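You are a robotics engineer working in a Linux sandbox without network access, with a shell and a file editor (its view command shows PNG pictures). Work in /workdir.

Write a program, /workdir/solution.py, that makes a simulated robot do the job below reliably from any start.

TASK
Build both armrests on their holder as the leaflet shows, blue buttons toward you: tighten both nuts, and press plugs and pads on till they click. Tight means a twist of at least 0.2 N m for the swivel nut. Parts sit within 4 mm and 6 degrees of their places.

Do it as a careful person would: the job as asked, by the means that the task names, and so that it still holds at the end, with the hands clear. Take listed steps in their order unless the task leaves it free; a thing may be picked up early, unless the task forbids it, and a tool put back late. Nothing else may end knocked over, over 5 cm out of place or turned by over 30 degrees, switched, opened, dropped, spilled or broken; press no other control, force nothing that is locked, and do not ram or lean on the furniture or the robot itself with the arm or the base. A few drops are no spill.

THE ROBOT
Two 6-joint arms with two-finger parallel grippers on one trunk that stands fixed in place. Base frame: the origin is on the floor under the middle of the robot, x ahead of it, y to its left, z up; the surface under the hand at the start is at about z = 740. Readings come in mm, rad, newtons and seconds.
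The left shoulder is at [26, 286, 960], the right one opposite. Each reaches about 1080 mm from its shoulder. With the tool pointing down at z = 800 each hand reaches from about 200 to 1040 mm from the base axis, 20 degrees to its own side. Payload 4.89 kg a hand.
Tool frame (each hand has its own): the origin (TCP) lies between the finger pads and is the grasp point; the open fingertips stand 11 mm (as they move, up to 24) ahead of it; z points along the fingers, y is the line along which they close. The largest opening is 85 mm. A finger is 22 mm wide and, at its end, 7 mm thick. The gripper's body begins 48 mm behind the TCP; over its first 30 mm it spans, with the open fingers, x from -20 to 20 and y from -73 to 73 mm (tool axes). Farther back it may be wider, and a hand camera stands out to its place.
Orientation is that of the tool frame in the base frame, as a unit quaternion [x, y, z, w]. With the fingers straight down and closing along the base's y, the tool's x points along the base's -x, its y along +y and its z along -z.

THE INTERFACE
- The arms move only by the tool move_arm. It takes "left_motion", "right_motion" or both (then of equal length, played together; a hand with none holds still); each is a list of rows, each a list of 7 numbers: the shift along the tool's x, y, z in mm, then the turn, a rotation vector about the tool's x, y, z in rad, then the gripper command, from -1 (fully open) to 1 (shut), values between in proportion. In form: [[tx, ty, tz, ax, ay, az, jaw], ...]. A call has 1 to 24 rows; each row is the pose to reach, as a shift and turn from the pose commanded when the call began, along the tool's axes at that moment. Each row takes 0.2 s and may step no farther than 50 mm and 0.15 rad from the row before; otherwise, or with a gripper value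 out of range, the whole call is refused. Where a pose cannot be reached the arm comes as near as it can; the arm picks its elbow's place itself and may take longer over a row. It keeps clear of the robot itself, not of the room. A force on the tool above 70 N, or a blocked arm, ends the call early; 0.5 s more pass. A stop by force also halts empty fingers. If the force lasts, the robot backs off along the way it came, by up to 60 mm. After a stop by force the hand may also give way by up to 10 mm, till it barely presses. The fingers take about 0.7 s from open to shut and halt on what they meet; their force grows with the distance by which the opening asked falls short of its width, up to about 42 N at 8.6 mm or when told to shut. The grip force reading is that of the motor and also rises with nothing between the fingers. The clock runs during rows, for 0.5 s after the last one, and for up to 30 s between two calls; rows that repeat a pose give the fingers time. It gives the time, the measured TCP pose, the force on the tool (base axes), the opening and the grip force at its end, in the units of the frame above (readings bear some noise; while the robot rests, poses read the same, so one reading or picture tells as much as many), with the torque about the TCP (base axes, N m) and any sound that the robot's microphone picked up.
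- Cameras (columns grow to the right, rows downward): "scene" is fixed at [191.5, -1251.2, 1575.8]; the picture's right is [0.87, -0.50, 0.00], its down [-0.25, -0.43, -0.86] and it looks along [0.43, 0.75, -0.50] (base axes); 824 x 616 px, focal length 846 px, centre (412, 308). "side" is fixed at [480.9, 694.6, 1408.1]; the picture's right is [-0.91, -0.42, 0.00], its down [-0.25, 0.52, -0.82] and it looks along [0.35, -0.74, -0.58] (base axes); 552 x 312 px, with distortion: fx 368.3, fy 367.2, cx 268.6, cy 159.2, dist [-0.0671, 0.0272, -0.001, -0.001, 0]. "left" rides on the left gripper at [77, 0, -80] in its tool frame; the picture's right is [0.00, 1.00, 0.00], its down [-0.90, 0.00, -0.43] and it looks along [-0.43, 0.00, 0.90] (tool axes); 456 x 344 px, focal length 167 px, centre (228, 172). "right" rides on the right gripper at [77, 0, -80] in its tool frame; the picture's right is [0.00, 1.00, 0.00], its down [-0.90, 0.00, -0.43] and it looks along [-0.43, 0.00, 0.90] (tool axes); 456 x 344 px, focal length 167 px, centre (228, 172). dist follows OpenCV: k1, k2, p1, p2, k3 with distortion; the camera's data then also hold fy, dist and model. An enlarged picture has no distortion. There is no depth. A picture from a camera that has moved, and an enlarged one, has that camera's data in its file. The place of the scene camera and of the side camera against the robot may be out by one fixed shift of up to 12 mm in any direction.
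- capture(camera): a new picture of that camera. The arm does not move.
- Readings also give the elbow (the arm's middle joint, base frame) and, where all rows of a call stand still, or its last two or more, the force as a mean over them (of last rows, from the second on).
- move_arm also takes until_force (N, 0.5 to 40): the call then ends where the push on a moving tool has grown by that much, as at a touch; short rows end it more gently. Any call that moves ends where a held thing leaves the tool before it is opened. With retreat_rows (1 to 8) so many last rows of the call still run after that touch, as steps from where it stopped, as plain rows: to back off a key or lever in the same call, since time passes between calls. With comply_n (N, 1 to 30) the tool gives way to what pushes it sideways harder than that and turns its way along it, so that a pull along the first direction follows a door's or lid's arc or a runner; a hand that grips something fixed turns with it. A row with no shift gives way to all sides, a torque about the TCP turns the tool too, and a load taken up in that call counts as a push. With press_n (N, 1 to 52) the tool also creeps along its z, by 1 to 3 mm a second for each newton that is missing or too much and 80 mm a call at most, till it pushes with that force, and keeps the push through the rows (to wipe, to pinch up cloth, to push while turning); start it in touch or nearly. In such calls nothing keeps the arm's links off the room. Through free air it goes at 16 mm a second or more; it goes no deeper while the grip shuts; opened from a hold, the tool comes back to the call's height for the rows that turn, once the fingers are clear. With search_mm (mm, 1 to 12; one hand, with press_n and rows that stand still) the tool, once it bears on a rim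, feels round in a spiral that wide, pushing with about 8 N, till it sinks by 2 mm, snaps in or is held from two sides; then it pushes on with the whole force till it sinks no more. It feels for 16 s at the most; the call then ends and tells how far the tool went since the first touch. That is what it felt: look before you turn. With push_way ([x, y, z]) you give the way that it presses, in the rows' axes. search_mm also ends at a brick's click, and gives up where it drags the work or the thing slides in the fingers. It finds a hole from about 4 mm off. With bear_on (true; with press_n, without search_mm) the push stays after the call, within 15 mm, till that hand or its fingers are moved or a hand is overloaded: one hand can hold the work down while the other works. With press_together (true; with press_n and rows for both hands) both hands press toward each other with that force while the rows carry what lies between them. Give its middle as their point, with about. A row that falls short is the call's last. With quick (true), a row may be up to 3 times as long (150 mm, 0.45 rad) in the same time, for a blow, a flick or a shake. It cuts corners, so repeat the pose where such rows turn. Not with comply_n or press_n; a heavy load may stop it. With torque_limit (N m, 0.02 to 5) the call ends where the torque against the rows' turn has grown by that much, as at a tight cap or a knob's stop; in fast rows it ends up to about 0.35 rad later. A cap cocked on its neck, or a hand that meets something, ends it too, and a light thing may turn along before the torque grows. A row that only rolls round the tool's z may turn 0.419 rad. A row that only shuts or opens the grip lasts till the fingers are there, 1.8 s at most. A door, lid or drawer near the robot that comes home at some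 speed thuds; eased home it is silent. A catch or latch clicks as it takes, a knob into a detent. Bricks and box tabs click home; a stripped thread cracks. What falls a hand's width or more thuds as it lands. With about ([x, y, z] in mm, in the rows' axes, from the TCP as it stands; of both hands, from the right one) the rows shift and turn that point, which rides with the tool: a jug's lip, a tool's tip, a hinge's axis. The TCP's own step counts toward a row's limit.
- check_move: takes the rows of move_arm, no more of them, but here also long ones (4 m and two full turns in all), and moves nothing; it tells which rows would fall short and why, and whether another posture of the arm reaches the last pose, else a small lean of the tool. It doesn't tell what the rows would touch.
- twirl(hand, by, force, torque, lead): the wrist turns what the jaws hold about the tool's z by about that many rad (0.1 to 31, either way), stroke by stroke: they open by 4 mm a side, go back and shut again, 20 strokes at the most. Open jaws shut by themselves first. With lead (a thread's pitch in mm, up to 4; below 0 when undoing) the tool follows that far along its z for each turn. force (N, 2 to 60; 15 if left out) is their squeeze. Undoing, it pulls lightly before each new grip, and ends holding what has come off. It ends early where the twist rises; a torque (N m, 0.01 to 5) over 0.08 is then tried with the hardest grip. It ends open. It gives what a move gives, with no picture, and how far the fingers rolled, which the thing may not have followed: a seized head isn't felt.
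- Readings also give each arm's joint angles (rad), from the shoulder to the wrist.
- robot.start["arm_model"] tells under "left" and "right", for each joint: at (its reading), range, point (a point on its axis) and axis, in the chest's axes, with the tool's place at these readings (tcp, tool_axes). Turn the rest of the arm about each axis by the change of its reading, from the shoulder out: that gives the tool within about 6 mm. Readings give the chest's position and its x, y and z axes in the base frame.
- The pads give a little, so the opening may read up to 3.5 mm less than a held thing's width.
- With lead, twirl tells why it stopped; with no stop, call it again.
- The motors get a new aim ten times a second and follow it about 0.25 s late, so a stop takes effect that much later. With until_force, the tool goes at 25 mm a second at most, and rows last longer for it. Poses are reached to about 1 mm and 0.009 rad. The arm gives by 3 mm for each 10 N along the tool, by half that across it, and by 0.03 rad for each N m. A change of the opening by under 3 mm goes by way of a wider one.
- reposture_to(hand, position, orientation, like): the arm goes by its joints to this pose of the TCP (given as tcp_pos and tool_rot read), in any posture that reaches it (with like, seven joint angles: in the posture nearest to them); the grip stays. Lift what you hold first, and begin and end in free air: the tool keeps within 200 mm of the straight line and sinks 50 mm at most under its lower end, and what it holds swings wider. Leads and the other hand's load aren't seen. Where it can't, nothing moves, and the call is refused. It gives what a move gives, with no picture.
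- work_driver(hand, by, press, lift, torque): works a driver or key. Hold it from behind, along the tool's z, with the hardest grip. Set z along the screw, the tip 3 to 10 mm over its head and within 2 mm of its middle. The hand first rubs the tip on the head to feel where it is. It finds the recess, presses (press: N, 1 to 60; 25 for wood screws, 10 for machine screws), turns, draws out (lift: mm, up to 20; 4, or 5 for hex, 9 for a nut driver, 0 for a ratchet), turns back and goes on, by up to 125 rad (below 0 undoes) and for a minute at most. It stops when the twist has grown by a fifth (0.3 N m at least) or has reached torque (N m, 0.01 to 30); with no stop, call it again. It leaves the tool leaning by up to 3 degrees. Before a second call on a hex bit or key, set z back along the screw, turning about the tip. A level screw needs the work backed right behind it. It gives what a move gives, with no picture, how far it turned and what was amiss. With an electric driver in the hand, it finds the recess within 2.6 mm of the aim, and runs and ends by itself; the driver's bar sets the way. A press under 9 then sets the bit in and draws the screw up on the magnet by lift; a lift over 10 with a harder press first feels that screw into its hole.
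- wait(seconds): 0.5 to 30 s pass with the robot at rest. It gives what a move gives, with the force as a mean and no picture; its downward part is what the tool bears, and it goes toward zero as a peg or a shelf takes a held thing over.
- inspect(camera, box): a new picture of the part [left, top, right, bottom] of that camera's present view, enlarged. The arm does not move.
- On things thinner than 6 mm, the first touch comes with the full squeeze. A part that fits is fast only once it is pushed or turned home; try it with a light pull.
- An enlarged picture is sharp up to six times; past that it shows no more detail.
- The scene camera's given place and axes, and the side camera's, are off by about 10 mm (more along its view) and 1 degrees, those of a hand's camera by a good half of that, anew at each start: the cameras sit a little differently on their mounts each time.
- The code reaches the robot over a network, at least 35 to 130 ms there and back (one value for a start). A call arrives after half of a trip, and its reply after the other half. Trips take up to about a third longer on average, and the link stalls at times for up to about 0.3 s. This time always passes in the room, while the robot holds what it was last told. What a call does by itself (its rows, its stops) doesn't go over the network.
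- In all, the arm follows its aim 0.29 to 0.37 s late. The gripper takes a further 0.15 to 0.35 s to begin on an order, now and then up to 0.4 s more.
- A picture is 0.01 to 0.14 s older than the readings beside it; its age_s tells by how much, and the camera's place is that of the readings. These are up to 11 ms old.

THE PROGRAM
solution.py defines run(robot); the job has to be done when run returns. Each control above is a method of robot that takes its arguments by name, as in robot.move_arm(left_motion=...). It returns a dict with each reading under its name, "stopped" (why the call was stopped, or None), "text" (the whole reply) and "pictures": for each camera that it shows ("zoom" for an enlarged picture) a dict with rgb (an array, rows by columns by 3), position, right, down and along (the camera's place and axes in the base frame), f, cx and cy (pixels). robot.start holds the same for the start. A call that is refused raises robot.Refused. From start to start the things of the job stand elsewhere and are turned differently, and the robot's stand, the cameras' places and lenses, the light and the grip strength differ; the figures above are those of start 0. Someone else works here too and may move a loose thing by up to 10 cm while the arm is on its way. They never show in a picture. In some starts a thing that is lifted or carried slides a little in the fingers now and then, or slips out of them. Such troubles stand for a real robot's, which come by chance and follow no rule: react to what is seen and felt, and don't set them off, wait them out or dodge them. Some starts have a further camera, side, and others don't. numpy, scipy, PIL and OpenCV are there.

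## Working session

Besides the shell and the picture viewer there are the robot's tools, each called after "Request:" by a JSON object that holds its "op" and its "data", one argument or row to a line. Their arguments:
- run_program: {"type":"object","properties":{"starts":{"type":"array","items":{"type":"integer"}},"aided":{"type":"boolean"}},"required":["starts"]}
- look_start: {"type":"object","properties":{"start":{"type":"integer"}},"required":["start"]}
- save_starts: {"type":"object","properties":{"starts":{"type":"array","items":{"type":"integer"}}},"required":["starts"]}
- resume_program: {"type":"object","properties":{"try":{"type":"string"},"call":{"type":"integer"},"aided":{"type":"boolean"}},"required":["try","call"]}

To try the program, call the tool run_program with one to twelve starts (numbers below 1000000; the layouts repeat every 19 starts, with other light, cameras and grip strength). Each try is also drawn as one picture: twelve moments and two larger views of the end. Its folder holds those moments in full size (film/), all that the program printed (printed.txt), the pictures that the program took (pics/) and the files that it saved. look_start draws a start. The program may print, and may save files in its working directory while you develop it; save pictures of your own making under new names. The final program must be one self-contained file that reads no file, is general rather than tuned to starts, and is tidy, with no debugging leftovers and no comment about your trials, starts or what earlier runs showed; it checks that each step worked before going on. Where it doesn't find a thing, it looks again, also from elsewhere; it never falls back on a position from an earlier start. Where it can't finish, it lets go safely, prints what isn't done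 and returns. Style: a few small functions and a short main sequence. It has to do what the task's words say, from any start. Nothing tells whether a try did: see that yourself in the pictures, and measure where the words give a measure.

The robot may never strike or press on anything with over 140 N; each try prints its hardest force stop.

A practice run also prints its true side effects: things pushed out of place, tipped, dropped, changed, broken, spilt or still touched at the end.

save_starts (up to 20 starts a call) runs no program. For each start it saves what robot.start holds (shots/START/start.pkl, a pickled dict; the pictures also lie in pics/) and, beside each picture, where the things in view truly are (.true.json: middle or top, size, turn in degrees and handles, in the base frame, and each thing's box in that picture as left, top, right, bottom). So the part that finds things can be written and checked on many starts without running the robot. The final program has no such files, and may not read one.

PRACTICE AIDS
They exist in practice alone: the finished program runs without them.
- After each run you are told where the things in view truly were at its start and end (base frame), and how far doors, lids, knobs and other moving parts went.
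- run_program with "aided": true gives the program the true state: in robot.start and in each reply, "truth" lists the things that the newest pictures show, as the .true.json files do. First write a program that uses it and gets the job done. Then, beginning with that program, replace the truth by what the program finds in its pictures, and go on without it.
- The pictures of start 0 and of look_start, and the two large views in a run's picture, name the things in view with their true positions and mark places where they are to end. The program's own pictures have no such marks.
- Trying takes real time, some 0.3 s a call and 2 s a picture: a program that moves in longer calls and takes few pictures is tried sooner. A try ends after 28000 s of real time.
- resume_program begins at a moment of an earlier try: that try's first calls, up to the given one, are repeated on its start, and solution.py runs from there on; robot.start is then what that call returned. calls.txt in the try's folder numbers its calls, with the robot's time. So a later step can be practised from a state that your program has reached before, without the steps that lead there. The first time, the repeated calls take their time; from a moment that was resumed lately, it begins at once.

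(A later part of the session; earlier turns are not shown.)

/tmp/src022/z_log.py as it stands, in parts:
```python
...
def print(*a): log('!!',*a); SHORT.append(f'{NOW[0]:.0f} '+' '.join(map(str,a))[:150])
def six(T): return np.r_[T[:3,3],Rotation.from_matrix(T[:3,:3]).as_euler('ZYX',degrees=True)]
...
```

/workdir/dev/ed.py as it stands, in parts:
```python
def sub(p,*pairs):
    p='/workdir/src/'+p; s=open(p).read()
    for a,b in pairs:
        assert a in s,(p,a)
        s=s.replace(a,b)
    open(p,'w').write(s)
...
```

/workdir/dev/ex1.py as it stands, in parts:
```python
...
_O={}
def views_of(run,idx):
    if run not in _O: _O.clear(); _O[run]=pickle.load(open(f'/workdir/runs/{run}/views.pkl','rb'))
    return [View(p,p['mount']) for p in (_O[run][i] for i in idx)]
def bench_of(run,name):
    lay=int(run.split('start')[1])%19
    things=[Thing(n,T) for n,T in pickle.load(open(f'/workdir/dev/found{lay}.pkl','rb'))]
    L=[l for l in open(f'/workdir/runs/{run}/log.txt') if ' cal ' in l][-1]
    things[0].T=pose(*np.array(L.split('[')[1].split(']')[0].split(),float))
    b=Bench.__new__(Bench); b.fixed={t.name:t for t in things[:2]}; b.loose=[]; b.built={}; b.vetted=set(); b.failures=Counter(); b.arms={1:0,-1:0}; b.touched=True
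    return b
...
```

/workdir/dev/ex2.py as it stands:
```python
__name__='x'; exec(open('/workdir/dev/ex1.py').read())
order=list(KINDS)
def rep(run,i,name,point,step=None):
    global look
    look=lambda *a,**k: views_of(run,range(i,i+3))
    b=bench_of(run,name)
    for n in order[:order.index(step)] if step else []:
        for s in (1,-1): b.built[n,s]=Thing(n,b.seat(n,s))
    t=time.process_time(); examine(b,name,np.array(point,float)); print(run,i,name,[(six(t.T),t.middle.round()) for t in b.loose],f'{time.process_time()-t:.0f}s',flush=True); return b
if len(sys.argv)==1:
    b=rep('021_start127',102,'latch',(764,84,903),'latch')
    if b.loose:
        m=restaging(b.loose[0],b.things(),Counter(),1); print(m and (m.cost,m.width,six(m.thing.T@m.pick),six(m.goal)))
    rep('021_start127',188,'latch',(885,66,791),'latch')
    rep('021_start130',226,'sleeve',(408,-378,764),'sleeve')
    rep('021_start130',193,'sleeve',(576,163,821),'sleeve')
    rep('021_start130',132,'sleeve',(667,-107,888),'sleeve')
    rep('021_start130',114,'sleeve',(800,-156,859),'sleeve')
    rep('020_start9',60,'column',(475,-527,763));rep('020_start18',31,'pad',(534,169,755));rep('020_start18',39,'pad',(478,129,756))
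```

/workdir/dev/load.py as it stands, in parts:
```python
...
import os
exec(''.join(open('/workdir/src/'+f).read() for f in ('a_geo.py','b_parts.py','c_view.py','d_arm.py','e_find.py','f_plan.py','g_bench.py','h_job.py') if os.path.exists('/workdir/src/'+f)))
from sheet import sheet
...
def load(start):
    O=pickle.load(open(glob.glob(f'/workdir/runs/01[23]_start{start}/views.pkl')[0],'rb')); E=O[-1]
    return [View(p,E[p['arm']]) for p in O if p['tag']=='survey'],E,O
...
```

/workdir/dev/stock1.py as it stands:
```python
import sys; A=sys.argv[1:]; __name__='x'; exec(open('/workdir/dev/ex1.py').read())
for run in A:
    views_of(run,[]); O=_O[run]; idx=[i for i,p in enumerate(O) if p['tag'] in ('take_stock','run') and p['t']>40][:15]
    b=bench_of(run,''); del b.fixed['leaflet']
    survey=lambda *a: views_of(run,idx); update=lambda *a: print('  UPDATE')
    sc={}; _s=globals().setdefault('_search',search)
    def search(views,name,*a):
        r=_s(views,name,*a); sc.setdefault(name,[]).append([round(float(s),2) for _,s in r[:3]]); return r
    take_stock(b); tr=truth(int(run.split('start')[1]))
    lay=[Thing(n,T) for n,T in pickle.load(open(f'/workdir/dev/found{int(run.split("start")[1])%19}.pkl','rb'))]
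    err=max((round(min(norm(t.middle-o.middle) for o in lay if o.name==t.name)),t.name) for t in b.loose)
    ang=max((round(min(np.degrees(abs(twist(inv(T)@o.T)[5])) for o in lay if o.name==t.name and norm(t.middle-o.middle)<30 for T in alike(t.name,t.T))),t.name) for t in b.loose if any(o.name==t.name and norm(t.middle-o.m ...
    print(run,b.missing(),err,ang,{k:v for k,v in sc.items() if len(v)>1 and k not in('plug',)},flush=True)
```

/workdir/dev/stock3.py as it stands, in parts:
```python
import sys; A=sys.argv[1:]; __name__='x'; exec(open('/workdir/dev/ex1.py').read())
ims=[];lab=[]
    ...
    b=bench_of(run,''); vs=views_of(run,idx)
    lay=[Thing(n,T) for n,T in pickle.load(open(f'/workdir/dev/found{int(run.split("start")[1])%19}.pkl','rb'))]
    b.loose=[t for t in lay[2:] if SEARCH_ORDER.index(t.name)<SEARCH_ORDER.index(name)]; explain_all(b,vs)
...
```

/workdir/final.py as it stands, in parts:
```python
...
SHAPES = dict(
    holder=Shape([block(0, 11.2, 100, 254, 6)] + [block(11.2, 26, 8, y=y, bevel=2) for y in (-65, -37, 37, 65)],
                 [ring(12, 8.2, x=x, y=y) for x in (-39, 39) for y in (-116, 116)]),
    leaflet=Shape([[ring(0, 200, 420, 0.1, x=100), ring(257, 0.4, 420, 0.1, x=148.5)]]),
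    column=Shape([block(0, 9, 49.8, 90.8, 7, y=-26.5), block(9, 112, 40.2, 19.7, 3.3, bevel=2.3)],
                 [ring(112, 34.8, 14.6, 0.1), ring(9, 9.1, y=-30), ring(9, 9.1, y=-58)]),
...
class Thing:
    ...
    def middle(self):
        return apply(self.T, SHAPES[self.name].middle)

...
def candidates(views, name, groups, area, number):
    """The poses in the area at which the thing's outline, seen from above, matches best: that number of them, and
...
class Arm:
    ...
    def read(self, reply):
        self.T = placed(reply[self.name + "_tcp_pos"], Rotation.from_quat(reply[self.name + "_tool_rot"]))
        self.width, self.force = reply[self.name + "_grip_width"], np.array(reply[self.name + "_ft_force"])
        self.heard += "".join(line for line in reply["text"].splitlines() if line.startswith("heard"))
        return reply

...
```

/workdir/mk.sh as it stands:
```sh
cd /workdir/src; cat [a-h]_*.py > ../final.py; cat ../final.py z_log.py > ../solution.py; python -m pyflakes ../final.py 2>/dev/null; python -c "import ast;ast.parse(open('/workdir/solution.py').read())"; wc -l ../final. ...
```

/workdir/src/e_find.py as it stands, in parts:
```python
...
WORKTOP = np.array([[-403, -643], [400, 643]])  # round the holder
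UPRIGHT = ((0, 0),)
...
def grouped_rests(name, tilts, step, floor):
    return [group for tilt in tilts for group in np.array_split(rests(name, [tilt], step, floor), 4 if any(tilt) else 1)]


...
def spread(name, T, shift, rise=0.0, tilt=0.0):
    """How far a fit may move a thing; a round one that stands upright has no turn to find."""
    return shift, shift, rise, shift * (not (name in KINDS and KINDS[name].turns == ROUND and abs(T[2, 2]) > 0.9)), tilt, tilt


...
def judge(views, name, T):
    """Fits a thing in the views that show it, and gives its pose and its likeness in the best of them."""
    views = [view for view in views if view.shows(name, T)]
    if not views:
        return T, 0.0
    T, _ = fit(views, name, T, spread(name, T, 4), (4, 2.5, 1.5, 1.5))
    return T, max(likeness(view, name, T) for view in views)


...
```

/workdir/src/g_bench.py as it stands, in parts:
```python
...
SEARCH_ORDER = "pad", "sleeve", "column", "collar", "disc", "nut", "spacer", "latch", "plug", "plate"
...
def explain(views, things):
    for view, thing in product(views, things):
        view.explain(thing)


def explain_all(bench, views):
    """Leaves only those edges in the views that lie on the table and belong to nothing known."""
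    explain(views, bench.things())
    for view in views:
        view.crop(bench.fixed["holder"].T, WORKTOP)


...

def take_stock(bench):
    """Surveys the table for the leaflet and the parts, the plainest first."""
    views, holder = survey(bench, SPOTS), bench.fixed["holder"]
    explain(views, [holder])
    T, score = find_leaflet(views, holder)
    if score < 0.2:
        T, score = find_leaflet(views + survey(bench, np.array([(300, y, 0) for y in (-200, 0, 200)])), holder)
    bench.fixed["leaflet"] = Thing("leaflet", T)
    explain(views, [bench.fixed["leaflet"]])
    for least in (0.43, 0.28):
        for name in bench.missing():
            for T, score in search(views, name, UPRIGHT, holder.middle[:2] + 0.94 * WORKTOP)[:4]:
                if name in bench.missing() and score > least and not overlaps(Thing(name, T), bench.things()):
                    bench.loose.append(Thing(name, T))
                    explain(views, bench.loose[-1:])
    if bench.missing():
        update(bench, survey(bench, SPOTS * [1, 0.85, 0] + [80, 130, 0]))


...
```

```bash
cd /workdir; export OMP_NUM_THREADS=1 OPENBLAS_NUM_THREADS=1; cat > dev/stock5.py <<'E'
import sys; A=sys.argv[1:]; __name__='x'; exec(open('/workdir/dev/ex1.py').read())
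for run,name in zip(A[::2],A[1::2]):
    views_of(run,[]); O=_O[run]; idx=[i for i,p in enumerate(O) if p['tag'] in ('take_stock','run') and p['t']>40][:15]
    b=bench_of(run,''); vs=views_of(run,idx)
    lay=[Thing(n,T) for n,T in pickle.load(open(f'/workdir/dev/found{int(run.split("start")[1])%19}.pkl','rb'))]
    explain(vs,[*b.fixed.values(),*[t for t in lay[2:] if SEARCH_ORDER.index(t.name)<SEARCH_ORDER.index(name)]])
    print(run,'true',[(t.middle[:2].round(),six(t.T)[3].round(),round(judge(vs,name,t.T)[1],2)) for t in lay if t.name==name])
    for T in candidates(vs,name,grouped_rests(name,UPRIGHT,6,0),b.fixed['holder'].middle[:2]+0.94*WORKTOP,10):
        U,s=judge(vs,name,T); print('  ',Thing(name,T).middle[:2].round(),six(T)[3].round(),'->',Thing(name,U).middle[:2].round(),six(U)[3].round(),round(s,2))
E
python dev/stock5.py 020_start4 pad 021_start127 plate 020_start18 pad| cut -c1-250
```

```text
020_start4 true [(array([ 791., -196.]), np.float64(2.0), np.float64(0.58)), (array([792., 186.]), np.float64(-0.0), np.float64(0.6))]
   [790. 180.] 0.0 -> [791. 185.] -1.0 0.6
   [ 790. -200.] 6.0 -> [ 790. -199.] 5.0 0.31
   [375. 530.] 90.0 -> [376. 526.] 90.0 0.03
   [935. 230.] 84.0 -> [935. 225.] 86.0 0.11
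   [375. 135.] 90.0 -> [376. 134.] 90.0 0.03
   [945. 330.] 84.0 -> [942. 330.] 85.0 0.03
   [375.  20.] 90.0 -> [376.  22.] 90.0 0.03
   [ 375. -120.] 90.0 -> [ 377. -120.] 90.0 0.04
   [ 375. -170.] 90.0 -> [ 377. -168.] 90.0 0.04
   [ 375. -270.] 90.0 -> [ 377. -269.] 90.0 0.03
021_start127 true [(array([925.,  28.]), np.float64(52.0), np.float64(0.5)), (array([ 875., -282.]), np.float64(1.0), np.float64(0.42))]
   [923.  29.] 48.0 -> [924.  28.] 52.0 0.5
   [421. 559.] 90.0 -> [417. 562.] 90.0 0.17
   [ 421. -582.] 90.0 -> [ 418. -583.] 90.0 0.11
   [421. 119.] 90.0 -> [417. 118.] 90.0 0.13
   [421. 214.] 90.0 -> [417. 213.] 90.0 0.14
   [ 421. -123.] 90.0 -> [ 417. -123.] 90.0 0.12
   [ 421. -213.] 90.0 -> [ 417. -213.] 91.0 0.13
   [ 421. -288.] 90.0 -> [ 418. -289.] 91.0 0.12
   [421. -33.] 90.0 -> [418. -33.] 90.0 0.13
   [421. -90.] 90.0 -> [417. -89.] 89.0 0.1
020_start18 true [(array([822.,  26.]), np.float64(1.0), np.float64(0.7)), (array([ 793., -324.]), np.float64(7.0), np.float64(0.67))]
   [821.  26.] 0.0 -> [822.  27.] 1.0 0.7
   [ 791. -329.] 6.0 -> [ 793. -326.] 5.0 0.39
   [376. 381.] 90.0 -> [376. 377.] 90.0 0.04
   [376.  76.] 90.0 -> [376.  77.] 90.0 0.03
   [376. 176.] 90.0 -> [376. 176.] 90.0 0.04
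   [376.  21.] 90.0 -> [377.  20.] 91.0 0.03
   [376. 251.] 90.0 -> [376. 250.] 90.0 0.04
   [376. -69.] 90.0 -> [378. -69.] 90.0 0.04
   [ 376. -119.] 90.0 -> [ 378. -119.] 90.0 0.04
   [991. 111.] 96.0 -> [987. 112.] 96.0 0.05
```

```bash
cd /workdir; export OMP_NUM_THREADS=1 OPENBLAS_NUM_THREADS=1; python - <<'E'
exec(open('dev/ed.py').read())
sub('g_bench.py',('''                    explain(views, bench.loose[-1:])
''','''                    explain(views, bench.loose[-1:])
        explain_all(bench, views)
'''))
sub('e_find.py',('''spread(name, T, 4), (4, 2.5, 1.5, 1.5))''','''spread(name, T, 4), (8, 6) * int(SHAPES[name].radius > 60) + (4, 2.5, 1.5, 1.5))'''))
E
bash mk.sh
(timeout 570 python dev/stock1.py 022_start204 020_start14 020_start2 020_start4 021_start128 021_start125 022_start201 022_start207 021_start119 021_start127 > /tmp/s1.txt 2>&1 &  timeout 570 python dev/stock1.py 021_start132 020_start18 022_start208 022_start209 022_start200 021_start123 020_start15 020_start13 022_start211 021_start116 > /tmp/s2.txt 2>&1; wait); cat /tmp/s1.txt /tmp/s2.txt | cut -c1-220
```

```text
1430 ../final.py
022_start204 [] (2, 'column') (1, 'latch') {}
020_start14 [] (2, 'sleeve') (1, 'plug') {}
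020_start2 [] (1, 'spacer') (6, 'latch') {'collar': [[0.49, 0.42, 0.2], [0.42, 0.2, 0.12]], 'plate': [[0.49, 0.34, 0.18], [0.34, 0.19, 0.12]]}
020_start4 [] (1, 'spacer') (1, 'sleeve') {}
021_start128 [] (1, 'spacer') (3, 'latch') {'pad': [[0.47, 0.39, 0.03], [0.39, 0.19, 0.18]], 'plate': [[0.51, 0.42, 0.13], [0.42, 0.25, 0.18]]}
021_start125 [] (1, 'spacer') (1, 'plug') {}
022_start201 [] (2, 'spacer') (1, 'sleeve') {}
022_start207 [] (1, 'spacer') (1, 'sleeve') {'collar': [[0.46, 0.41, 0.22], [0.41, 0.16, 0.15]], 'plate': [[0.46, 0.43, 0.17], [0.43, 0.24, 0.16]]}
021_start119 [] (3, 'latch') (2, 'plug') {'collar': [[0.48, 0.4, 0.2], [0.4, 0.21, 0.2]], 'plate': [[0.55, 0.38, 0.15], [0.38, 0.24, 0.1]]}
021_start127 [] (3, 'nut') (1, 'pad') {'collar': [[0.52, 0.42, 0.21], [0.42, 0.15, 0.15]], 'plate': [[0.5, 0.17, 0.14], [0.43, 0.11, 0.08]]}
021_start132 [] (2, 'plate') (1, 'sleeve') {'plate': [[0.44, 0.42, 0.16], [0.42, 0.24, 0.07]]}
020_start18 [] (2, 'collar') (1, 'sleeve') {}
022_start208 [] (2, 'plug') (1, 'sleeve') {'collar': [[0.46, 0.43, 0.24], [0.43, 0.24, 0.18]], 'plate': [[0.51, 0.38, 0.17], [0.38, 0.2, 0.11]]}
022_start209 [] (2, 'column') (1, 'latch') {'column': [[0.62, 0.42, 0.35], [0.42, 0.17, 0.06]], 'collar': [[0.5, 0.4, 0.28], [0.4, 0.15, 0.11]]}
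022_start200 [] (2, 'nut') (1, 'plug') {}
021_start123 [] (1, 'spacer') (8, 'latch') {}
020_start15 [] (2, 'column') (3, 'latch') {}
020_start13 [] (2, 'sleeve') (3, 'latch') {'collar': [[0.52, 0.42, 0.23], [0.42, 0.16, 0.15]]}
022_start211 [] (1, 'spacer') (4, 'latch') {'column': [[0.59, 0.43, 0.24], [0.43, 0.18, 0.18]], 'plate': [[0.51, 0.37, 0.17], [0.37, 0.21, 0.13]]}
021_start116 [] (1, 'spacer') (1, 'sleeve') {}
```

```bash
cd /workdir; export OMP_NUM_THREADS=1 OPENBLAS_NUM_THREADS=1; python dev/ex2.py 2>&1 | cut -c1-150; bash mk.sh; rm -rf /tmp/src023; cp -r src /tmp/src023
```

```text
021_start127 102 latch [(array([764.2,  76.2, 904.3, 129.3,  44.8,  44.9]), array([767.,  88., 911.]))] 7s
None
021_start127 188 latch [] 4s
021_start130 226 sleeve [(array([ 369.4, -446.3,  756.3,  -29.2,   -1.3,  -87.4]), array([ 409., -376.,  760.]))] 8s
021_start130 193 sleeve [] 19s
021_start130 132 sleeve [] 0s
021_start130 114 sleeve [] 43s
020_start9 60 column [(array([ 494.8, -585.8,  765.5,   83.3,  -87. ,  180. ]), array([ 475., -527.,  763.]))] 5s
020_start18 31 pad [(array([534.6, 169.4, 771.2,  17.4,   0. , 180. ]), array([535., 169., 755.]))] 4s
020_start18 39 pad [(array([ 478.7,  129.3,  771.2, -149.2,    0. ,  180. ]), array([479., 129., 755.]))] 5s
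1430 ../final.py
```

Request:
{"op": "run_program", "data": {
  "starts": [212,213,214,215,216,217,218,220,222,223,226,227]
}}

```text
start 212: the program ran to its end; ended at 1653 s after 594 calls; force stops 0; side effects: none; picture: runs/023_start212/film.png
truly, at the start (base frame, mm): armrest column middle [1063.0, 382.0, 796.0], turned -153.0 degrees; guide collar middle [712.0, 34.0, 748.0], turned -43.0 degrees; armrest sleeve middle [901.0, 380.0, 821.0], turned 138.0 degrees; swivel latch middle [791.0, 129.0, 753.0], turned -69.0 degrees; swivel disc middle [584.0, 311.0, 744.0], turned -99.0 degrees; swivel plate middle [953.0, 259.0, 749.0], turned -90.0 degrees; brass spacer middle [576.0, 181.0, 744.0], turned 71.0 degrees; armrest column middle [777.0, -197.0, 796.0], turned -17.0 degrees; guide collar middle [608.0, -398.0, 748.0], turned -141.0 degrees; armrest sleeve middle [1069.0, -417.0, 821.0], turned 81.0 degrees; swivel latch middle [761.0, -351.0, 753.0], turned -63.0 degrees; swivel disc middle [826.0, -417.0, 744.0], turned 114.0 degrees; swivel plate middle [922.0, -289.0, 749.0], turned -93.0 degrees; brass spacer middle [576.0, -223.0, 744.0], turned -91.0 degrees; glide plug middle [805.0, 415.0, 750.0], turned -3.0 degrees; swivel nut middle [914.0, 512.0, 747.0], turned 97.0 degrees
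truly, at the end (base frame, mm): armrest column middle [851.0, 58.0, 808.0], turned 88.0 degrees; guide collar middle [851.0, 84.0, 770.0], turned -92.0 degrees; armrest sleeve middle [851.0, 84.0, 859.0], turned -90.0 degrees; swivel latch middle [814.0, 84.0, 903.0], turned 1.0 degrees; swivel disc middle [851.0, 83.0, 906.0], turned -120.0 degrees; swivel plate middle [851.0, 84.0, 919.0], turned -91.0 degrees; brass spacer middle [851.0, 84.0, 924.0], turned 65.0 degrees; armrest column middle [849.0, -79.0, 808.0], turned -92.0 degrees; guide collar middle [849.0, -105.0, 770.0], turned -93.0 degrees; armrest sleeve middle [849.0, -106.0, 859.0], turned -90.0 degrees; swivel disc middle [849.0, -106.0, 906.0], turned 121.0 degrees; swivel plate middle [849.0, -106.0, 919.0], turned -90.0 degrees; glide plug middle [852.0, 84.0, 866.0], turned -92.0 degrees; swivel nut middle [851.0, 84.0, 935.0], turned 67.0 degrees; armrest pad middle [849.0, -106.0, 935.0], turned -90.0 degrees; glide plug middle [848.0, -106.0, 866.0], turned 89.0 degrees

start 213: the program ran to its end; ended at 1573 s after 547 calls; force stops 0; side effects: none; picture: runs/023_start213/film.png
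truly, at the start (base frame, mm): armrest column middle [949.0, 285.0, 796.0], turned -97.0 degrees; guide collar middle [490.0, 144.0, 748.0], turned -59.0 degrees; armrest sleeve middle [823.0, 474.0, 821.0], turned -56.0 degrees; swivel latch middle [673.0, -47.0, 753.0], turned 73.0 degrees; swivel disc middle [589.0, 202.0, 744.0], turned 79.0 degrees; swivel plate middle [704.0, 354.0, 749.0], turned -160.0 degrees; brass spacer middle [909.0, 405.0, 744.0], turned -89.0 degrees; armrest column middle [775.0, -556.0, 796.0], turned 147.0 degrees; guide collar middle [597.0, -49.0, 748.0], turned 71.0 degrees; armrest sleeve middle [690.0, -415.0, 821.0], turned 52.0 degrees; swivel latch middle [479.0, -254.0, 753.0], turned 116.0 degrees; swivel disc middle [1027.0, -314.0, 744.0], turned 130.0 degrees; swivel plate middle [756.0, -286.0, 749.0], turned -88.0 degrees; brass spacer middle [616.0, 60.0, 744.0], turned 37.0 degrees; glide plug middle [886.0, 79.0, 750.0], turned -97.0 degrees; swivel nut middle [586.0, 139.0, 747.0], turned -32.0 degrees
truly, at the end (base frame, mm): armrest column middle [751.0, 58.0, 808.0], turned 88.0 degrees; guide collar middle [752.0, 85.0, 770.0], turned -91.0 degrees; armrest sleeve middle [753.0, 84.0, 859.0], turned -90.0 degrees; swivel latch middle [716.0, 85.0, 903.0], turned 90.0 degrees; swivel disc middle [752.0, 85.0, 906.0], turned 57.0 degrees; swivel plate middle [753.0, 84.0, 919.0], turned -91.0 degrees; brass spacer middle [753.0, 85.0, 924.0], turned -112.0 degrees; armrest column middle [749.0, -78.0, 808.0], turned -92.0 degrees; guide collar middle [748.0, -104.0, 770.0], turned 87.0 degrees; armrest sleeve middle [748.0, -105.0, 859.0], turned -91.0 degrees; swivel disc middle [748.0, -104.0, 906.0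], turned 121.0 degrees; swivel plate middle [748.0, -104.0, 919.0], turned -91.0 degrees; brass spacer middle [748.0, -104.0, 924.0], turned -10.0 degrees; glide plug middle [752.0, 85.0, 866.0], turned -91.0 degrees; swivel nut middle [753.0, 85.0, 935.0], turned -75.0 degrees; armrest pad middle [748.0, -104.0, 935.0], turned -91.0 degrees

start 214: the program ran to its end; ended at 1802 s after 606 calls; force stops 0; side effects: none; picture: runs/023_start214/film.png
truly, at the start (base frame, mm): armrest column middle [901.0, 106.0, 796.0], turned -5.0 degrees; guide collar middle [601.0, 253.0, 748.0], turned 145.0 degrees; armrest sleeve middle [855.0, 371.0, 821.0], turned 28.0 degrees; swivel latch middle [949.0, 33.0, 753.0], turned -83.0 degrees; swivel disc middle [776.0, 178.0, 744.0], turned 16.0 degrees; swivel plate middle [939.0, 198.0, 749.0], turned -94.0 degrees; brass spacer middle [891.0, 9.0, 744.0], turned 6.0 degrees; armrest column middle [691.0, -592.0, 796.0], turned 73.0 degrees; guide collar middle [582.0, -242.0, 748.0], turned 149.0 degrees; armrest sleeve middle [900.0, -532.0, 821.0], turned -98.0 degrees; swivel latch middle [937.0, -8.0, 753.0], turned -152.0 degrees; swivel disc middle [688.0, -308.0, 744.0], turned -139.0 degrees; swivel plate middle [833.0, -372.0, 749.0], turned -43.0 degrees; brass spacer middle [1018.0, -309.0, 744.0], turned -171.0 degrees; glide plug middle [762.0, 310.0, 750.0], turned -117.0 degrees; swivel nut middle [718.0, -6.0, 747.0], turned -33.0 degrees
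truly, at the end (base frame, mm): armrest column middle [801.0, 9.0, 808.0], turned 88.0 degrees; guide collar middle [802.0, 35.0, 770.0], turned 88.0 degrees; armrest sleeve middle [803.0, 35.0, 859.0], turned -90.0 degrees; swivel latch middle [762.0, -155.0, 903.0], turned -90.0 degrees; swivel disc middle [803.0, 35.0, 906.0], turned -5.0 degrees; swivel plate middle [803.0, 35.0, 919.0], turned -91.0 degrees; brass spacer middle [803.0, 35.0, 924.0], turned 51.0 degrees; armrest column middle [799.0, -128.0, 808.0], turned -92.0 degrees; guide collar middle [799.0, -155.0, 770.0], turned 87.0 degrees; armrest sleeve middle [799.0, -155.0, 859.0], turned -90.0 degrees; swivel latch middle [766.0, 36.0, 903.0], turned 90.0 degrees; swivel disc middle [799.0, -155.0, 906.0], turned -130.0 degrees; swivel plate middle [799.0, -155.0, 919.0], turned -90.0 degrees; glide plug middle [802.0, 35.0, 866.0], turned -91.0 degrees; swivel nut middle [803.0, 35.0, 935.0], turned -50.0 degrees; armrest pad middle [803.0, 35.0, 935.0], turned 89.0 degrees
161 the latch is not in the fingers.
993 the plate is not in the fingers.

start 215: the program ran to its end; ended at 1565 s after 545 calls; force stops 0; side effects: none; picture: runs/023_start215/film.png
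truly, at the start (base frame, mm): armrest column middle [997.0, 347.0, 796.0], turned 172.0 degrees; guide collar middle [596.0, 217.0, 748.0], turned -134.0 degrees; armrest sleeve middle [877.0, 481.0, 821.0], turned 70.0 degrees; swivel latch middle [747.0, -148.0, 753.0], turned 171.0 degrees; swivel disc middle [574.0, 336.0, 744.0], turned -2.0 degrees; swivel plate middle [811.0, 304.0, 749.0], turned -106.0 degrees; brass spacer middle [891.0, -77.0, 744.0], turned -102.0 degrees; armrest column middle [767.0, -509.0, 796.0], turned 172.0 degrees; guide collar middle [1019.0, -416.0, 748.0], turned -158.0 degrees; armrest sleeve middle [614.0, -316.0, 821.0], turned -101.0 degrees; swivel latch middle [795.0, -452.0, 753.0], turned -156.0 degrees; swivel disc middle [1013.0, -224.0, 744.0], turned -123.0 degrees; swivel plate middle [827.0, -316.0, 749.0], turned -71.0 degrees; brass spacer middle [553.0, -6.0, 744.0], turned -172.0 degrees; glide plug middle [534.0, 72.0, 750.0], turned -28.0 degrees; swivel nut middle [732.0, 477.0, 747.0], turned -57.0 degrees
truly, at the end (base frame, mm): armrest column middle [751.0, 58.0, 808.0], turned 88.0 degrees; guide collar middle [752.0, 85.0, 770.0], turned -92.0 degrees; armrest sleeve middle [751.0, 85.0, 859.0], turned -90.0 degrees; swivel latch middle [714.0, 85.0, 903.0], turned -90.0 degrees; swivel disc middle [751.0, 84.0, 906.0], turned -24.0 degrees; swivel plate middle [751.0, 85.0, 919.0], turned -90.0 degrees; brass spacer middle [748.0, -105.0, 924.0], turned -78.0 degrees; armrest column middle [749.0, -79.0, 808.0], turned -92.0 degrees; guide collar middle [748.0, -105.0, 770.0], turned -91.0 degrees; armrest sleeve middle [747.0, -105.0, 859.0], turned -90.0 degrees; swivel latch middle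 [711.0, -105.0, 903.0], turned 180.0 degrees; swivel disc middle [748.0, -105.0, 906.0], turned -145.0 degrees; swivel plate middle [748.0, -105.0, 919.0], turned -90.0 degrees; brass spacer middle [751.0, 84.0, 924.0], turned -180.0 degrees; glide plug middle [752.0, 85.0, 866.0], turned -91.0 degrees; swivel nut middle [751.0, 85.0, 935.0], turned -108.0 degrees

start 216: the program ran to its end; ended at 1506 s after 514 calls; force stops 0; side effects: none; picture: runs/023_start216/film.png
truly, at the start (base frame, mm): armrest column middle [970.0, 482.0, 796.0], turned -121.0 degrees; guide collar middle [642.0, -57.0, 748.0], turned 93.0 degrees; armrest sleeve middle [657.0, 443.0, 821.0], turned -50.0 degrees; swivel latch middle [848.0, 490.0, 753.0], turned -29.0 degrees; swivel disc middle [722.0, 281.0, 744.0], turned -31.0 degrees; swivel plate middle [852.0, 333.0, 749.0], turned -30.0 degrees; brass spacer middle [1022.0, 297.0, 744.0], turned 162.0 degrees; armrest column middle [932.0, -301.0, 796.0], turned 176.0 degrees; guide collar middle [754.0, -467.0, 748.0], turned 11.0 degrees; armrest sleeve middle [900.0, -427.0, 821.0], turned 95.0 degrees; swivel latch middle [600.0, 22.0, 753.0], turned -169.0 degrees; swivel disc middle [554.0, -297.0, 744.0], turned -116.0 degrees; swivel plate middle [728.0, -242.0, 749.0], turned -7.0 degrees; brass spacer middle [808.0, -216.0, 744.0], turned 69.0 degrees; glide plug middle [528.0, 246.0, 750.0], turned -126.0 degrees; swivel nut middle [879.0, 123.0, 747.0], turned 23.0 degrees
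truly, at the end (base frame, mm): armrest column middle [751.0, 109.0, 808.0], turned 88.0 degrees; guide collar middle [752.0, 135.0, 770.0], turned 88.0 degrees; armrest sleeve middle [753.0, 135.0, 859.0], turned -90.0 degrees; swivel latch middle [716.0, 136.0, 903.0], turned 0.0 degrees; swivel disc middle [752.0, 136.0, 906.0], turned -53.0 degrees; swivel plate middle [753.0, 136.0, 919.0], turned -91.0 degrees; brass spacer middle [753.0, 136.0, 924.0], turned -146.0 degrees; armrest column middle [749.0, -28.0, 808.0], turned -92.0 degrees; guide collar middle [748.0, -55.0, 770.0], turned 87.0 degrees; armrest sleeve middle [749.0, -55.0, 859.0], turned -91.0 degrees; swivel latch middle [711.0, -54.0, 903.0], turned 179.0 degrees; swivel disc middle [749.0, -54.0, 906.0], turned -108.0 degrees; swivel plate middle [749.0, -55.0, 919.0], turned -90.0 degrees; glide plug middle [752.0, 135.0, 866.0], turned -92.0 degrees; swivel nut middle [753.0, 135.0, 935.0], turned -132.0 degrees; armrest pad middle [753.0, 136.0, 935.0], turned -91.0 degrees

start 217: the program ran to its end; ended at 1949 s after 680 calls; force stops 0; side effects: none; picture: runs/023_start217/film.png
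truly, at the start (base frame, mm): armrest column middle [918.0, 297.0, 796.0], turned 12.0 degrees; guide collar middle [541.0, 78.0, 748.0], turned 51.0 degrees; armrest sleeve middle [760.0, 482.0, 821.0], turned 25.0 degrees; swivel latch middle [610.0, 298.0, 753.0], turned 103.0 degrees; swivel disc middle [900.0, -74.0, 744.0], turned -44.0 degrees; swivel plate middle [753.0, 277.0, 749.0], turned -11.0 degrees; brass spacer middle [649.0, -169.0, 744.0], turned 26.0 degrees; armrest column middle [789.0, -518.0, 796.0], turned 56.0 degrees; guide collar middle [542.0, -281.0, 748.0], turned 39.0 degrees; armrest sleeve middle [1011.0, -373.0, 821.0], turned 95.0 degrees; swivel latch middle [620.0, -33.0, 753.0], turned -101.0 degrees; swivel disc middle [661.0, -504.0, 744.0], turned 62.0 degrees; swivel plate middle [804.0, -364.0, 749.0], turned -115.0 degrees; brass spacer middle [829.0, -48.0, 744.0], turned -156.0 degrees; glide plug middle [614.0, 55.0, 750.0], turned 143.0 degrees; swivel nut middle [587.0, 153.0, 747.0], turned 175.0 degrees
truly, at the end (base frame, mm): armrest column middle [751.0, 8.0, 808.0], turned 88.0 degrees; guide collar middle [752.0, 35.0, 770.0], turned 87.0 degrees; armrest sleeve middle [753.0, 35.0, 859.0], turned -90.0 degrees; swivel latch middle [716.0, 35.0, 903.0], turned 90.0 degrees; swivel disc middle [752.0, 35.0, 906.0], turned -40.0 degrees; swivel plate middle [753.0, 35.0, 919.0], turned -90.0 degrees; brass spacer middle [749.0, -155.0, 924.0], turned 52.0 degrees; armrest column middle [749.0, -128.0, 808.0], turned -92.0 degrees; guide collar middle [748.0, -154.0, 770.0], turned 88.0 degrees; armrest sleeve middle [749.0, -155.0, 859.0], turned -90.0 degrees; swivel latch middle [712.0, -155.0, 904.0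], turned -89.0 degrees; swivel disc middle [749.0, -155.0, 906.0], turned 86.0 degrees; swivel plate middle [749.0, -155.0, 919.0], turned -91.0 degrees; glide plug middle [752.0, 35.0, 866.0], turned 89.0 degrees; swivel nut middle [753.0, 35.0, 935.0], turned 148.0 degrees; armrest pad middle [753.0, 35.0, 935.0], turned -90.0 degrees
375 the collar is not in the fingers.
540 the plug is not in the fingers.
850 the sleeve is not in the fingers.

start 218: the program ran to its end; ended at 2208 s after 814 calls; force stops 0; side effects: none; picture: runs/023_start218/film.png
truly, at the start (base frame, mm): armrest column middle [993.0, 281.0, 796.0], turned -96.0 degrees; guide collar middle [633.0, 160.0, 748.0], turned 0.0 degrees; armrest sleeve middle [841.0, 438.0, 821.0], turned 134.0 degrees; swivel latch middle [778.0, 143.0, 753.0], turned 101.0 degrees; swivel disc middle [604.0, 275.0, 744.0], turned 44.0 degrees; swivel plate middle [911.0, 170.0, 749.0], turned -103.0 degrees; brass spacer middle [596.0, -147.0, 744.0], turned 169.0 degrees; armrest column middle [718.0, -613.0, 796.0], turned -120.0 degrees; guide collar middle [911.0, -576.0, 748.0], turned -34.0 degrees; armrest sleeve middle [1015.0, -484.0, 821.0], turned 64.0 degrees; swivel latch middle [563.0, -309.0, 753.0], turned 4.0 degrees; swivel disc middle [810.0, -633.0, 744.0], turned 66.0 degrees; swivel plate middle [859.0, -428.0, 749.0], turned 63.0 degrees; brass spacer middle [825.0, -106.0, 744.0], turned -96.0 degrees; glide plug middle [604.0, -66.0, 750.0], turned -59.0 degrees; swivel nut middle [879.0, -15.0, 747.0], turned 170.0 degrees
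truly, at the end (base frame, mm): armrest column middle [751.0, -42.0, 808.0], turned 88.0 degrees; guide collar middle [751.0, -16.0, 770.0], turned -94.0 degrees; armrest sleeve middle [752.0, -16.0, 859.0], turned -89.0 degrees; swivel latch middle [715.0, -17.0, 903.0], turned 89.0 degrees; swivel disc middle [753.0, -17.0, 906.0], turned 25.0 degrees; swivel plate middle [752.0, -17.0, 919.0], turned -90.0 degrees; brass spacer middle [748.0, -206.0, 924.0], turned 128.0 degrees; armrest column middle [749.0, -179.0, 808.0], turned -92.0 degrees; guide collar middle [749.0, -205.0, 770.0], turned -93.0 degrees; armrest sleeve middle [749.0, -206.0, 859.0], turned -90.0 degrees; swivel latch middle [712.0, -206.0, 903.0], turned 1.0 degrees; swivel disc middle [749.0, -206.0, 906.0], turned 89.0 degrees; swivel plate middle [749.0, -206.0, 919.0], turned 90.0 degrees; glide plug middle [752.0, -16.0, 866.0], turned 89.0 degrees; swivel nut middle [752.0, -16.0, 935.0], turned 121.0 degrees; armrest pad middle [752.0, -17.0, 935.0], turned 89.0 degrees
533 the plug is not in the fingers.
1012 the plate is not in the fingers.
1476 the nut is not in the fingers.
2020 the pad is not in the fingers.

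start 220: the program ran to its end; ended at 2270 s after 846 calls; force stops 0; side effects: none; picture: runs/023_start220/film.png
truly, at the start (base frame, mm): armrest column middle [829.0, 323.0, 796.0], turned 21.0 degrees; guide collar middle [999.0, 361.0, 748.0], turned 172.0 degrees; armrest sleeve middle [1139.0, 291.0, 821.0], turned 2.0 degrees; swivel latch middle [922.0, -126.0, 753.0], turned -21.0 degrees; swivel disc middle [643.0, 144.0, 744.0], turned -60.0 degrees; swivel plate middle [982.0, 241.0, 749.0], turned -83.0 degrees; brass spacer middle [761.0, 156.0, 744.0], turned -168.0 degrees; armrest column middle [937.0, -368.0, 796.0], turned -112.0 degrees; guide collar middle [573.0, -279.0, 748.0], turned -78.0 degrees; armrest sleeve middle [1033.0, -438.0, 821.0], turned 20.0 degrees; swivel latch middle [662.0, -112.0, 753.0], turned 105.0 degrees; swivel disc middle [653.0, -412.0, 744.0], turned 57.0 degrees; swivel plate middle [640.0, -492.0, 749.0], turned 84.0 degrees; brass spacer middle [766.0, -129.0, 744.0], turned 89.0 degrees; glide plug middle [928.0, 440.0, 750.0], turned 73.0 degrees; swivel nut middle [712.0, -35.0, 747.0], turned -81.0 degrees
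truly, at the end (base frame, mm): armrest column middle [851.0, 8.0, 808.0], turned 88.0 degrees; guide collar middle [852.0, 34.0, 770.0], turned 87.0 degrees; armrest sleeve middle [852.0, 34.0, 859.0], turned -91.0 degrees; swivel latch middle [812.0, -154.0, 903.0], turned 0.0 degrees; swivel disc middle [852.0, 34.0, 906.0], turned -82.0 degrees; swivel plate middle [852.0, 34.0, 919.0], turned -90.0 degrees; brass spacer middle [852.0, 34.0, 924.0], turned 170.0 degrees; armrest column middle [849.0, -128.0, 808.0], turned -92.0 degrees; guide collar middle [848.0, -154.0, 770.0], turned -92.0 degrees; armrest sleeve middle [849.0, -155.0, 859.0], turned -90.0 degrees; swivel latch middle [815.0, 34.0, 903.0], turned -1.0 degrees; swivel disc middle [848.0, -155.0, 906.0], turned 111.0 degrees; swivel plate middle [849.0, -155.0, 919.0], turned 90.0 degrees; brass spacer middle [848.0, -155.0, 924.0], turned 179.0 degrees; glide plug middle [852.0, 34.0, 866.0], turned 88.0 degrees; swivel nut middle [852.0, 34.0, 935.0], turned -114.0 degrees
208 the hand met something over the pad.
853 the latch is not in the fingers.
1366 the plate is not in the fingers.
1542 the spacer is not in the fingers.

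start 222: the program ran to its end; ended at 1975 s after 773 calls; force stops 0; side effects: none; picture: runs/023_start222/film.png
truly, at the start (base frame, mm): armrest column middle [853.0, 316.0, 796.0], turned -42.0 degrees; guide collar middle [662.0, -15.0, 748.0], turned 135.0 degrees; armrest sleeve middle [989.0, 349.0, 821.0], turned 174.0 degrees; swivel latch middle [673.0, 361.0, 753.0], turned -143.0 degrees; swivel disc middle [889.0, 500.0, 744.0], turned -33.0 degrees; swivel plate middle [925.0, 29.0, 749.0], turned -38.0 degrees; brass spacer middle [737.0, -71.0, 744.0], turned 180.0 degrees; armrest column middle [1080.0, -350.0, 796.0], turned -123.0 degrees; guide collar middle [812.0, -444.0, 748.0], turned 67.0 degrees; armrest sleeve middle [810.0, -363.0, 821.0], turned 93.0 degrees; swivel latch middle [714.0, -180.0, 753.0], turned -99.0 degrees; swivel disc middle [540.0, -161.0, 744.0], turned -84.0 degrees; swivel plate middle [874.0, -283.0, 749.0], turned -88.0 degrees; brass spacer middle [925.0, -124.0, 744.0], turned -93.0 degrees; glide plug middle [733.0, 309.0, 750.0], turned -101.0 degrees; swivel nut middle [718.0, 115.0, 747.0], turned -7.0 degrees
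truly, at the end (base frame, mm): armrest column middle [801.0, 58.0, 808.0], turned 88.0 degrees; guide collar middle [802.0, 85.0, 770.0], turned 87.0 degrees; armrest sleeve middle [802.0, 85.0, 859.0], turned -89.0 degrees; swivel latch middle [765.0, 85.0, 903.0], turned -179.0 degrees; swivel disc middle [803.0, 85.0, 906.0], turned -68.0 degrees; swivel plate middle [802.0, 85.0, 919.0], turned -91.0 degrees; brass spacer middle [802.0, 85.0, 924.0], turned -97.0 degrees; armrest column middle [799.0, -78.0, 808.0], turned -92.0 degrees; guide collar middle [799.0, -104.0, 770.0], turned 88.0 degrees; armrest sleeve middle [798.0, -105.0, 859.0], turned -90.0 degrees; swivel latch middle [762.0, -105.0, 903.0], turned -90.0 degrees; swivel disc middle [798.0, -105.0, 906.0], turned -74.0 degrees; swivel plate middle [798.0, -105.0, 919.0], turned -91.0 degrees; brass spacer middle [798.0, -105.0, 924.0], turned 171.0 degrees; glide plug middle [802.0, 85.0, 866.0], turned -91.0 degrees; swivel nut middle [802.0, 85.0, 935.0], turned -26.0 degrees
148 the plate is not in the fingers.
468 the collar is not in the fingers.
742 the sleeve is not in the fingers.
1090 the disc is not in the fingers.

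start 223: the program ran to its end; ended at 1601 s after 544 calls; force stops 0; side effects: none; picture: runs/023_start223/film.png
truly, at the start (base frame, mm): armrest column middle [861.0, 414.0, 796.0], turned 118.0 degrees; guide collar middle [600.0, 77.0, 748.0], turned -48.0 degrees; armrest sleeve middle [999.0, 431.0, 821.0], turned -64.0 degrees; swivel latch middle [747.0, -212.0, 753.0], turned 90.0 degrees; swivel disc middle [607.0, 350.0, 744.0], turned -134.0 degrees; swivel plate middle [905.0, 311.0, 749.0], turned 85.0 degrees; brass spacer middle [861.0, -2.0, 744.0], turned 121.0 degrees; armrest column middle [582.0, -295.0, 796.0], turned -10.0 degrees; guide collar middle [803.0, -121.0, 748.0], turned 147.0 degrees; armrest sleeve middle [1105.0, -337.0, 821.0], turned 97.0 degrees; swivel latch middle [889.0, -309.0, 753.0], turned -117.0 degrees; swivel disc middle [666.0, -144.0, 744.0], turned -48.0 degrees; swivel plate middle [916.0, -221.0, 749.0], turned -95.0 degrees; brass spacer middle [539.0, -95.0, 744.0], turned 28.0 degrees; glide plug middle [875.0, 124.0, 750.0], turned 40.0 degrees; swivel nut middle [570.0, 219.0, 747.0], turned 29.0 degrees
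truly, at the end (base frame, mm): armrest column middle [801.0, 109.0, 808.0], turned 88.0 degrees; guide collar middle [802.0, 135.0, 770.0], turned -92.0 degrees; armrest sleeve middle [803.0, 135.0, 859.0], turned -90.0 degrees; swivel latch middle [766.0, 135.0, 903.0], turned 91.0 degrees; swivel disc middle [803.0, 136.0, 906.0], turned 175.0 degrees; swivel plate middle [803.0, 135.0, 919.0], turned 90.0 degrees; brass spacer middle [803.0, 135.0, 924.0], turned 141.0 degrees; armrest column middle [799.0, -29.0, 808.0], turned -92.0 degrees; guide collar middle [798.0, -55.0, 770.0], turned 88.0 degrees; armrest sleeve middle [799.0, -55.0, 859.0], turned -90.0 degrees; swivel latch middle [761.0, -55.0, 903.0], turned -90.0 degrees; swivel disc middle [798.0, -55.0, 906.0], turned -39.0 degrees; swivel plate middle [798.0, -55.0, 919.0], turned -90.0 degrees; brass spacer middle [798.0, -55.0, 924.0], turned 52.0 degrees; glide plug middle [802.0, 135.0, 866.0], turned 88.0 degrees; swivel nut middle [803.0, 135.0, 935.0], turned -39.0 degrees

start 226: the program ran to its end; ended at 1618 s after 542 calls; force stops 0; side effects: none; picture: runs/023_start226/film.png
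truly, at the start (base frame, mm): armrest column middle [697.0, 280.0, 796.0], turned -156.0 degrees; guide collar middle [909.0, -86.0, 748.0], turned 134.0 degrees; armrest sleeve middle [1027.0, 257.0, 821.0], turned -22.0 degrees; swivel latch middle [681.0, -172.0, 753.0], turned 147.0 degrees; swivel disc middle [676.0, 406.0, 744.0], turned -37.0 degrees; swivel plate middle [868.0, 245.0, 749.0], turned -126.0 degrees; brass spacer middle [569.0, -62.0, 744.0], turned -26.0 degrees; armrest column middle [1017.0, -369.0, 796.0], turned 100.0 degrees; guide collar middle [891.0, -178.0, 748.0], turned -120.0 degrees; armrest sleeve middle [810.0, -542.0, 821.0], turned 92.0 degrees; swivel latch middle [840.0, -51.0, 753.0], turned -176.0 degrees; swivel disc middle [544.0, -157.0, 744.0], turned 129.0 degrees; swivel plate middle [897.0, -392.0, 749.0], turned 15.0 degrees; brass spacer middle [681.0, -86.0, 744.0], turned 29.0 degrees; glide plug middle [566.0, 137.0, 750.0], turned 158.0 degrees; swivel nut middle [649.0, 112.0, 747.0], turned -159.0 degrees
truly, at the end (base frame, mm): armrest column middle [751.0, 9.0, 808.0], turned 88.0 degrees; guide collar middle [752.0, 35.0, 770.0], turned 87.0 degrees; armrest sleeve middle [753.0, 35.0, 859.0], turned -90.0 degrees; swivel latch middle [712.0, -155.0, 903.0], turned 180.0 degrees; swivel disc middle [752.0, 35.0, 906.0], turned -73.0 degrees; swivel plate middle [752.0, 35.0, 919.0], turned -91.0 degrees; brass spacer middle [748.0, -155.0, 924.0], turned -2.0 degrees; armrest column middle [749.0, -129.0, 808.0], turned -92.0 degrees; guide collar middle [748.0, -155.0, 770.0], turned -93.0 degrees; armrest sleeve middle [749.0, -155.0, 859.0], turned -91.0 degrees; swivel latch middle [715.0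, 35.0, 903.0], turned -180.0 degrees; swivel disc middle [749.0, -156.0, 906.0], turned 137.0 degrees; swivel plate middle [748.0, -156.0, 919.0], turned 90.0 degrees; brass spacer middle [752.0, 35.0, 924.0], turned 51.0 degrees; glide plug middle [752.0, 35.0, 866.0], turned 89.0 degrees; swivel nut middle [753.0, 35.0, 935.0], turned 170.0 degrees

start 227: the program ran to its end; ended at 1773 s after 610 calls; force stops 0; side effects: none; picture: runs/023_start227/film.png
truly, at the start (base frame, mm): armrest column middle [994.0, 157.0, 796.0], turned 96.0 degrees; guide collar middle [469.0, -34.0, 748.0], turned -71.0 degrees; armrest sleeve middle [876.0, 314.0, 821.0], turned -29.0 degrees; swivel latch middle [864.0, -246.0, 753.0], turned 153.0 degrees; swivel disc middle [698.0, 234.0, 744.0], turned 120.0 degrees; swivel plate middle [794.0, 130.0, 749.0], turned -113.0 degrees; brass spacer middle [569.0, 239.0, 744.0], turned -43.0 degrees; armrest column middle [1096.0, -453.0, 796.0], turned 168.0 degrees; guide collar middle [657.0, -562.0, 748.0], turned 49.0 degrees; armrest sleeve middle [949.0, -546.0, 821.0], turned -84.0 degrees; swivel latch middle [521.0, -424.0, 753.0], turned 47.0 degrees; swivel disc middle [598.0, -306.0, 744.0], turned -152.0 degrees; swivel plate middle [839.0, -426.0, 749.0], turned -93.0 degrees; brass spacer middle [662.0, -231.0, 744.0], turned -157.0 degrees; glide plug middle [631.0, 202.0, 750.0], turned 5.0 degrees; swivel nut middle [893.0, -39.0, 747.0], turned 131.0 degrees
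truly, at the end (base frame, mm): armrest column middle [751.0, -92.0, 808.0], turned 88.0 degrees; guide collar middle [752.0, -66.0, 770.0], turned -93.0 degrees; armrest sleeve middle [751.0, -66.0, 859.0], turned -91.0 degrees; swivel latch middle [714.0, -65.0, 903.0], turned -1.0 degrees; swivel disc middle [751.0, -65.0, 906.0], turned 98.0 degrees; swivel plate middle [751.0, -66.0, 919.0], turned -91.0 degrees; brass spacer middle [751.0, -65.0, 924.0], turned -49.0 degrees; armrest column middle [749.0, -229.0, 808.0], turned -92.0 degrees; guide collar middle [749.0, -255.0, 770.0], turned 86.0 degrees; armrest sleeve middle [748.0, -256.0, 859.0], turned -90.0 degrees; swivel latch middle [711.0, -255.0, 903.0], turned 90.0 degrees; swivel disc middle [748.0, -256.0, 906.0], turned -159.0 degrees; swivel plate middle [748.0, -256.0, 919.0], turned -90.0 degrees; brass spacer middle [748.0, -256.0, 924.0], turned 157.0 degrees; glide plug middle [752.0, -65.0, 866.0], turned -92.0 degrees; swivel nut middle [751.0, -66.0, 935.0], turned -96.0 degrees
711 the latch is not in the fingers.
```

```bash
cd /workdir; for d in runs/023*; do echo "$d snaps $(grep -c "snap" $d/log.txt) torque $(grep -c 'rose to the torque' $d/log.txt) slip $(grep -c 'slip, at' $d/log.txt) crack $(grep -c 'crack' $d/log.txt) thud $(grep -c 'thud' $d/log.txt) left $(grep -c 'left the tool' $d/log.txt) shove $(grep -c 'shove' $d/log.txt) $(tail -1 $d/log.txt)"; done; ls runs/023_start220 runs/023_start220/film; cat > dev/ends.py <<'E'
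import sys,glob,cv2,numpy as np
ims=[]
for d in sorted(glob.glob(f'/workdir/runs/{sys.argv[1]}_*')):
    f=sorted(glob.glob(d+'/film/*')); im=cv2.imread(d+'/film.png')[400:600,960:1280]
    big=[x for x in f if 'end' not in x]
    im=cv2.imread(big[-1]); im=cv2.resize(im,(456,342),interpolation=cv2.INTER_AREA)
    cv2.putText(im,d.split('start')[1],(5,20),0,0.7,(255,0,255),2); ims.append(im)
while len(ims)%3: ims.append(0*ims[0])
cv2.imwrite('/workdir/pics/a.png',np.vstack([np.hstack(ims[k:k+3]) for k in range(0,len(ims),3)]))
E
python dev/ends.py 023
```

```text
runs/023_start212 snaps 4 torque 2 slip 0 crack 0 thud 0 left 0 shove 0 1653#594 end cpu 160
runs/023_start213 snaps 4 torque 2 slip 0 crack 0 thud 0 left 0 shove 0 1573#547 end cpu 172
runs/023_start214 snaps 4 torque 2 slip 0 crack 0 thud 0 left 1 shove 0 1802#606 end cpu 263
runs/023_start215 snaps 4 torque 2 slip 0 crack 0 thud 0 left 0 shove 0 1565#545 end cpu 178
runs/023_start216 snaps 4 torque 2 slip 0 crack 0 thud 0 left 0 shove 0 1506#514 end cpu 158
runs/023_start217 snaps 4 torque 2 slip 0 crack 0 thud 0 left 2 shove 0 1949#680 end cpu 248
runs/023_start218 snaps 4 torque 2 slip 0 crack 0 thud 2 left 3 shove 1 2208#814 end cpu 379
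runs/023_start220 snaps 4 torque 2 slip 0 crack 0 thud 2 left 3 shove 4 2270#846 end cpu 318
runs/023_start222 snaps 4 torque 2 slip 0 crack 0 thud 1 left 4 shove 0 1975#773 end cpu 267
runs/023_start223 snaps 4 torque 2 slip 0 crack 0 thud 0 left 0 shove 0 1600#544 end cpu 165
runs/023_start226 snaps 4 torque 2 slip 0 crack 0 thud 0 left 0 shove 0 1618#542 end cpu 177
runs/023_start227 snaps 4 torque 2 slip 0 crack 0 thud 0 left 0 shove 0 1773#610 end cpu 221
runs/023_start220:
calls.txt
film
film.png
log.txt
pics
printed.txt
solution.py
views.pkl

runs/023_start220/film:
00_0s.png
01_47s.png
02_135s.png
03_212s.png
04_348s.png
05_485s.png
06_741s.png
07_1029s.png
08_1269s.png
09_1512s.png
10_1922s.png
11_2270s.png
```

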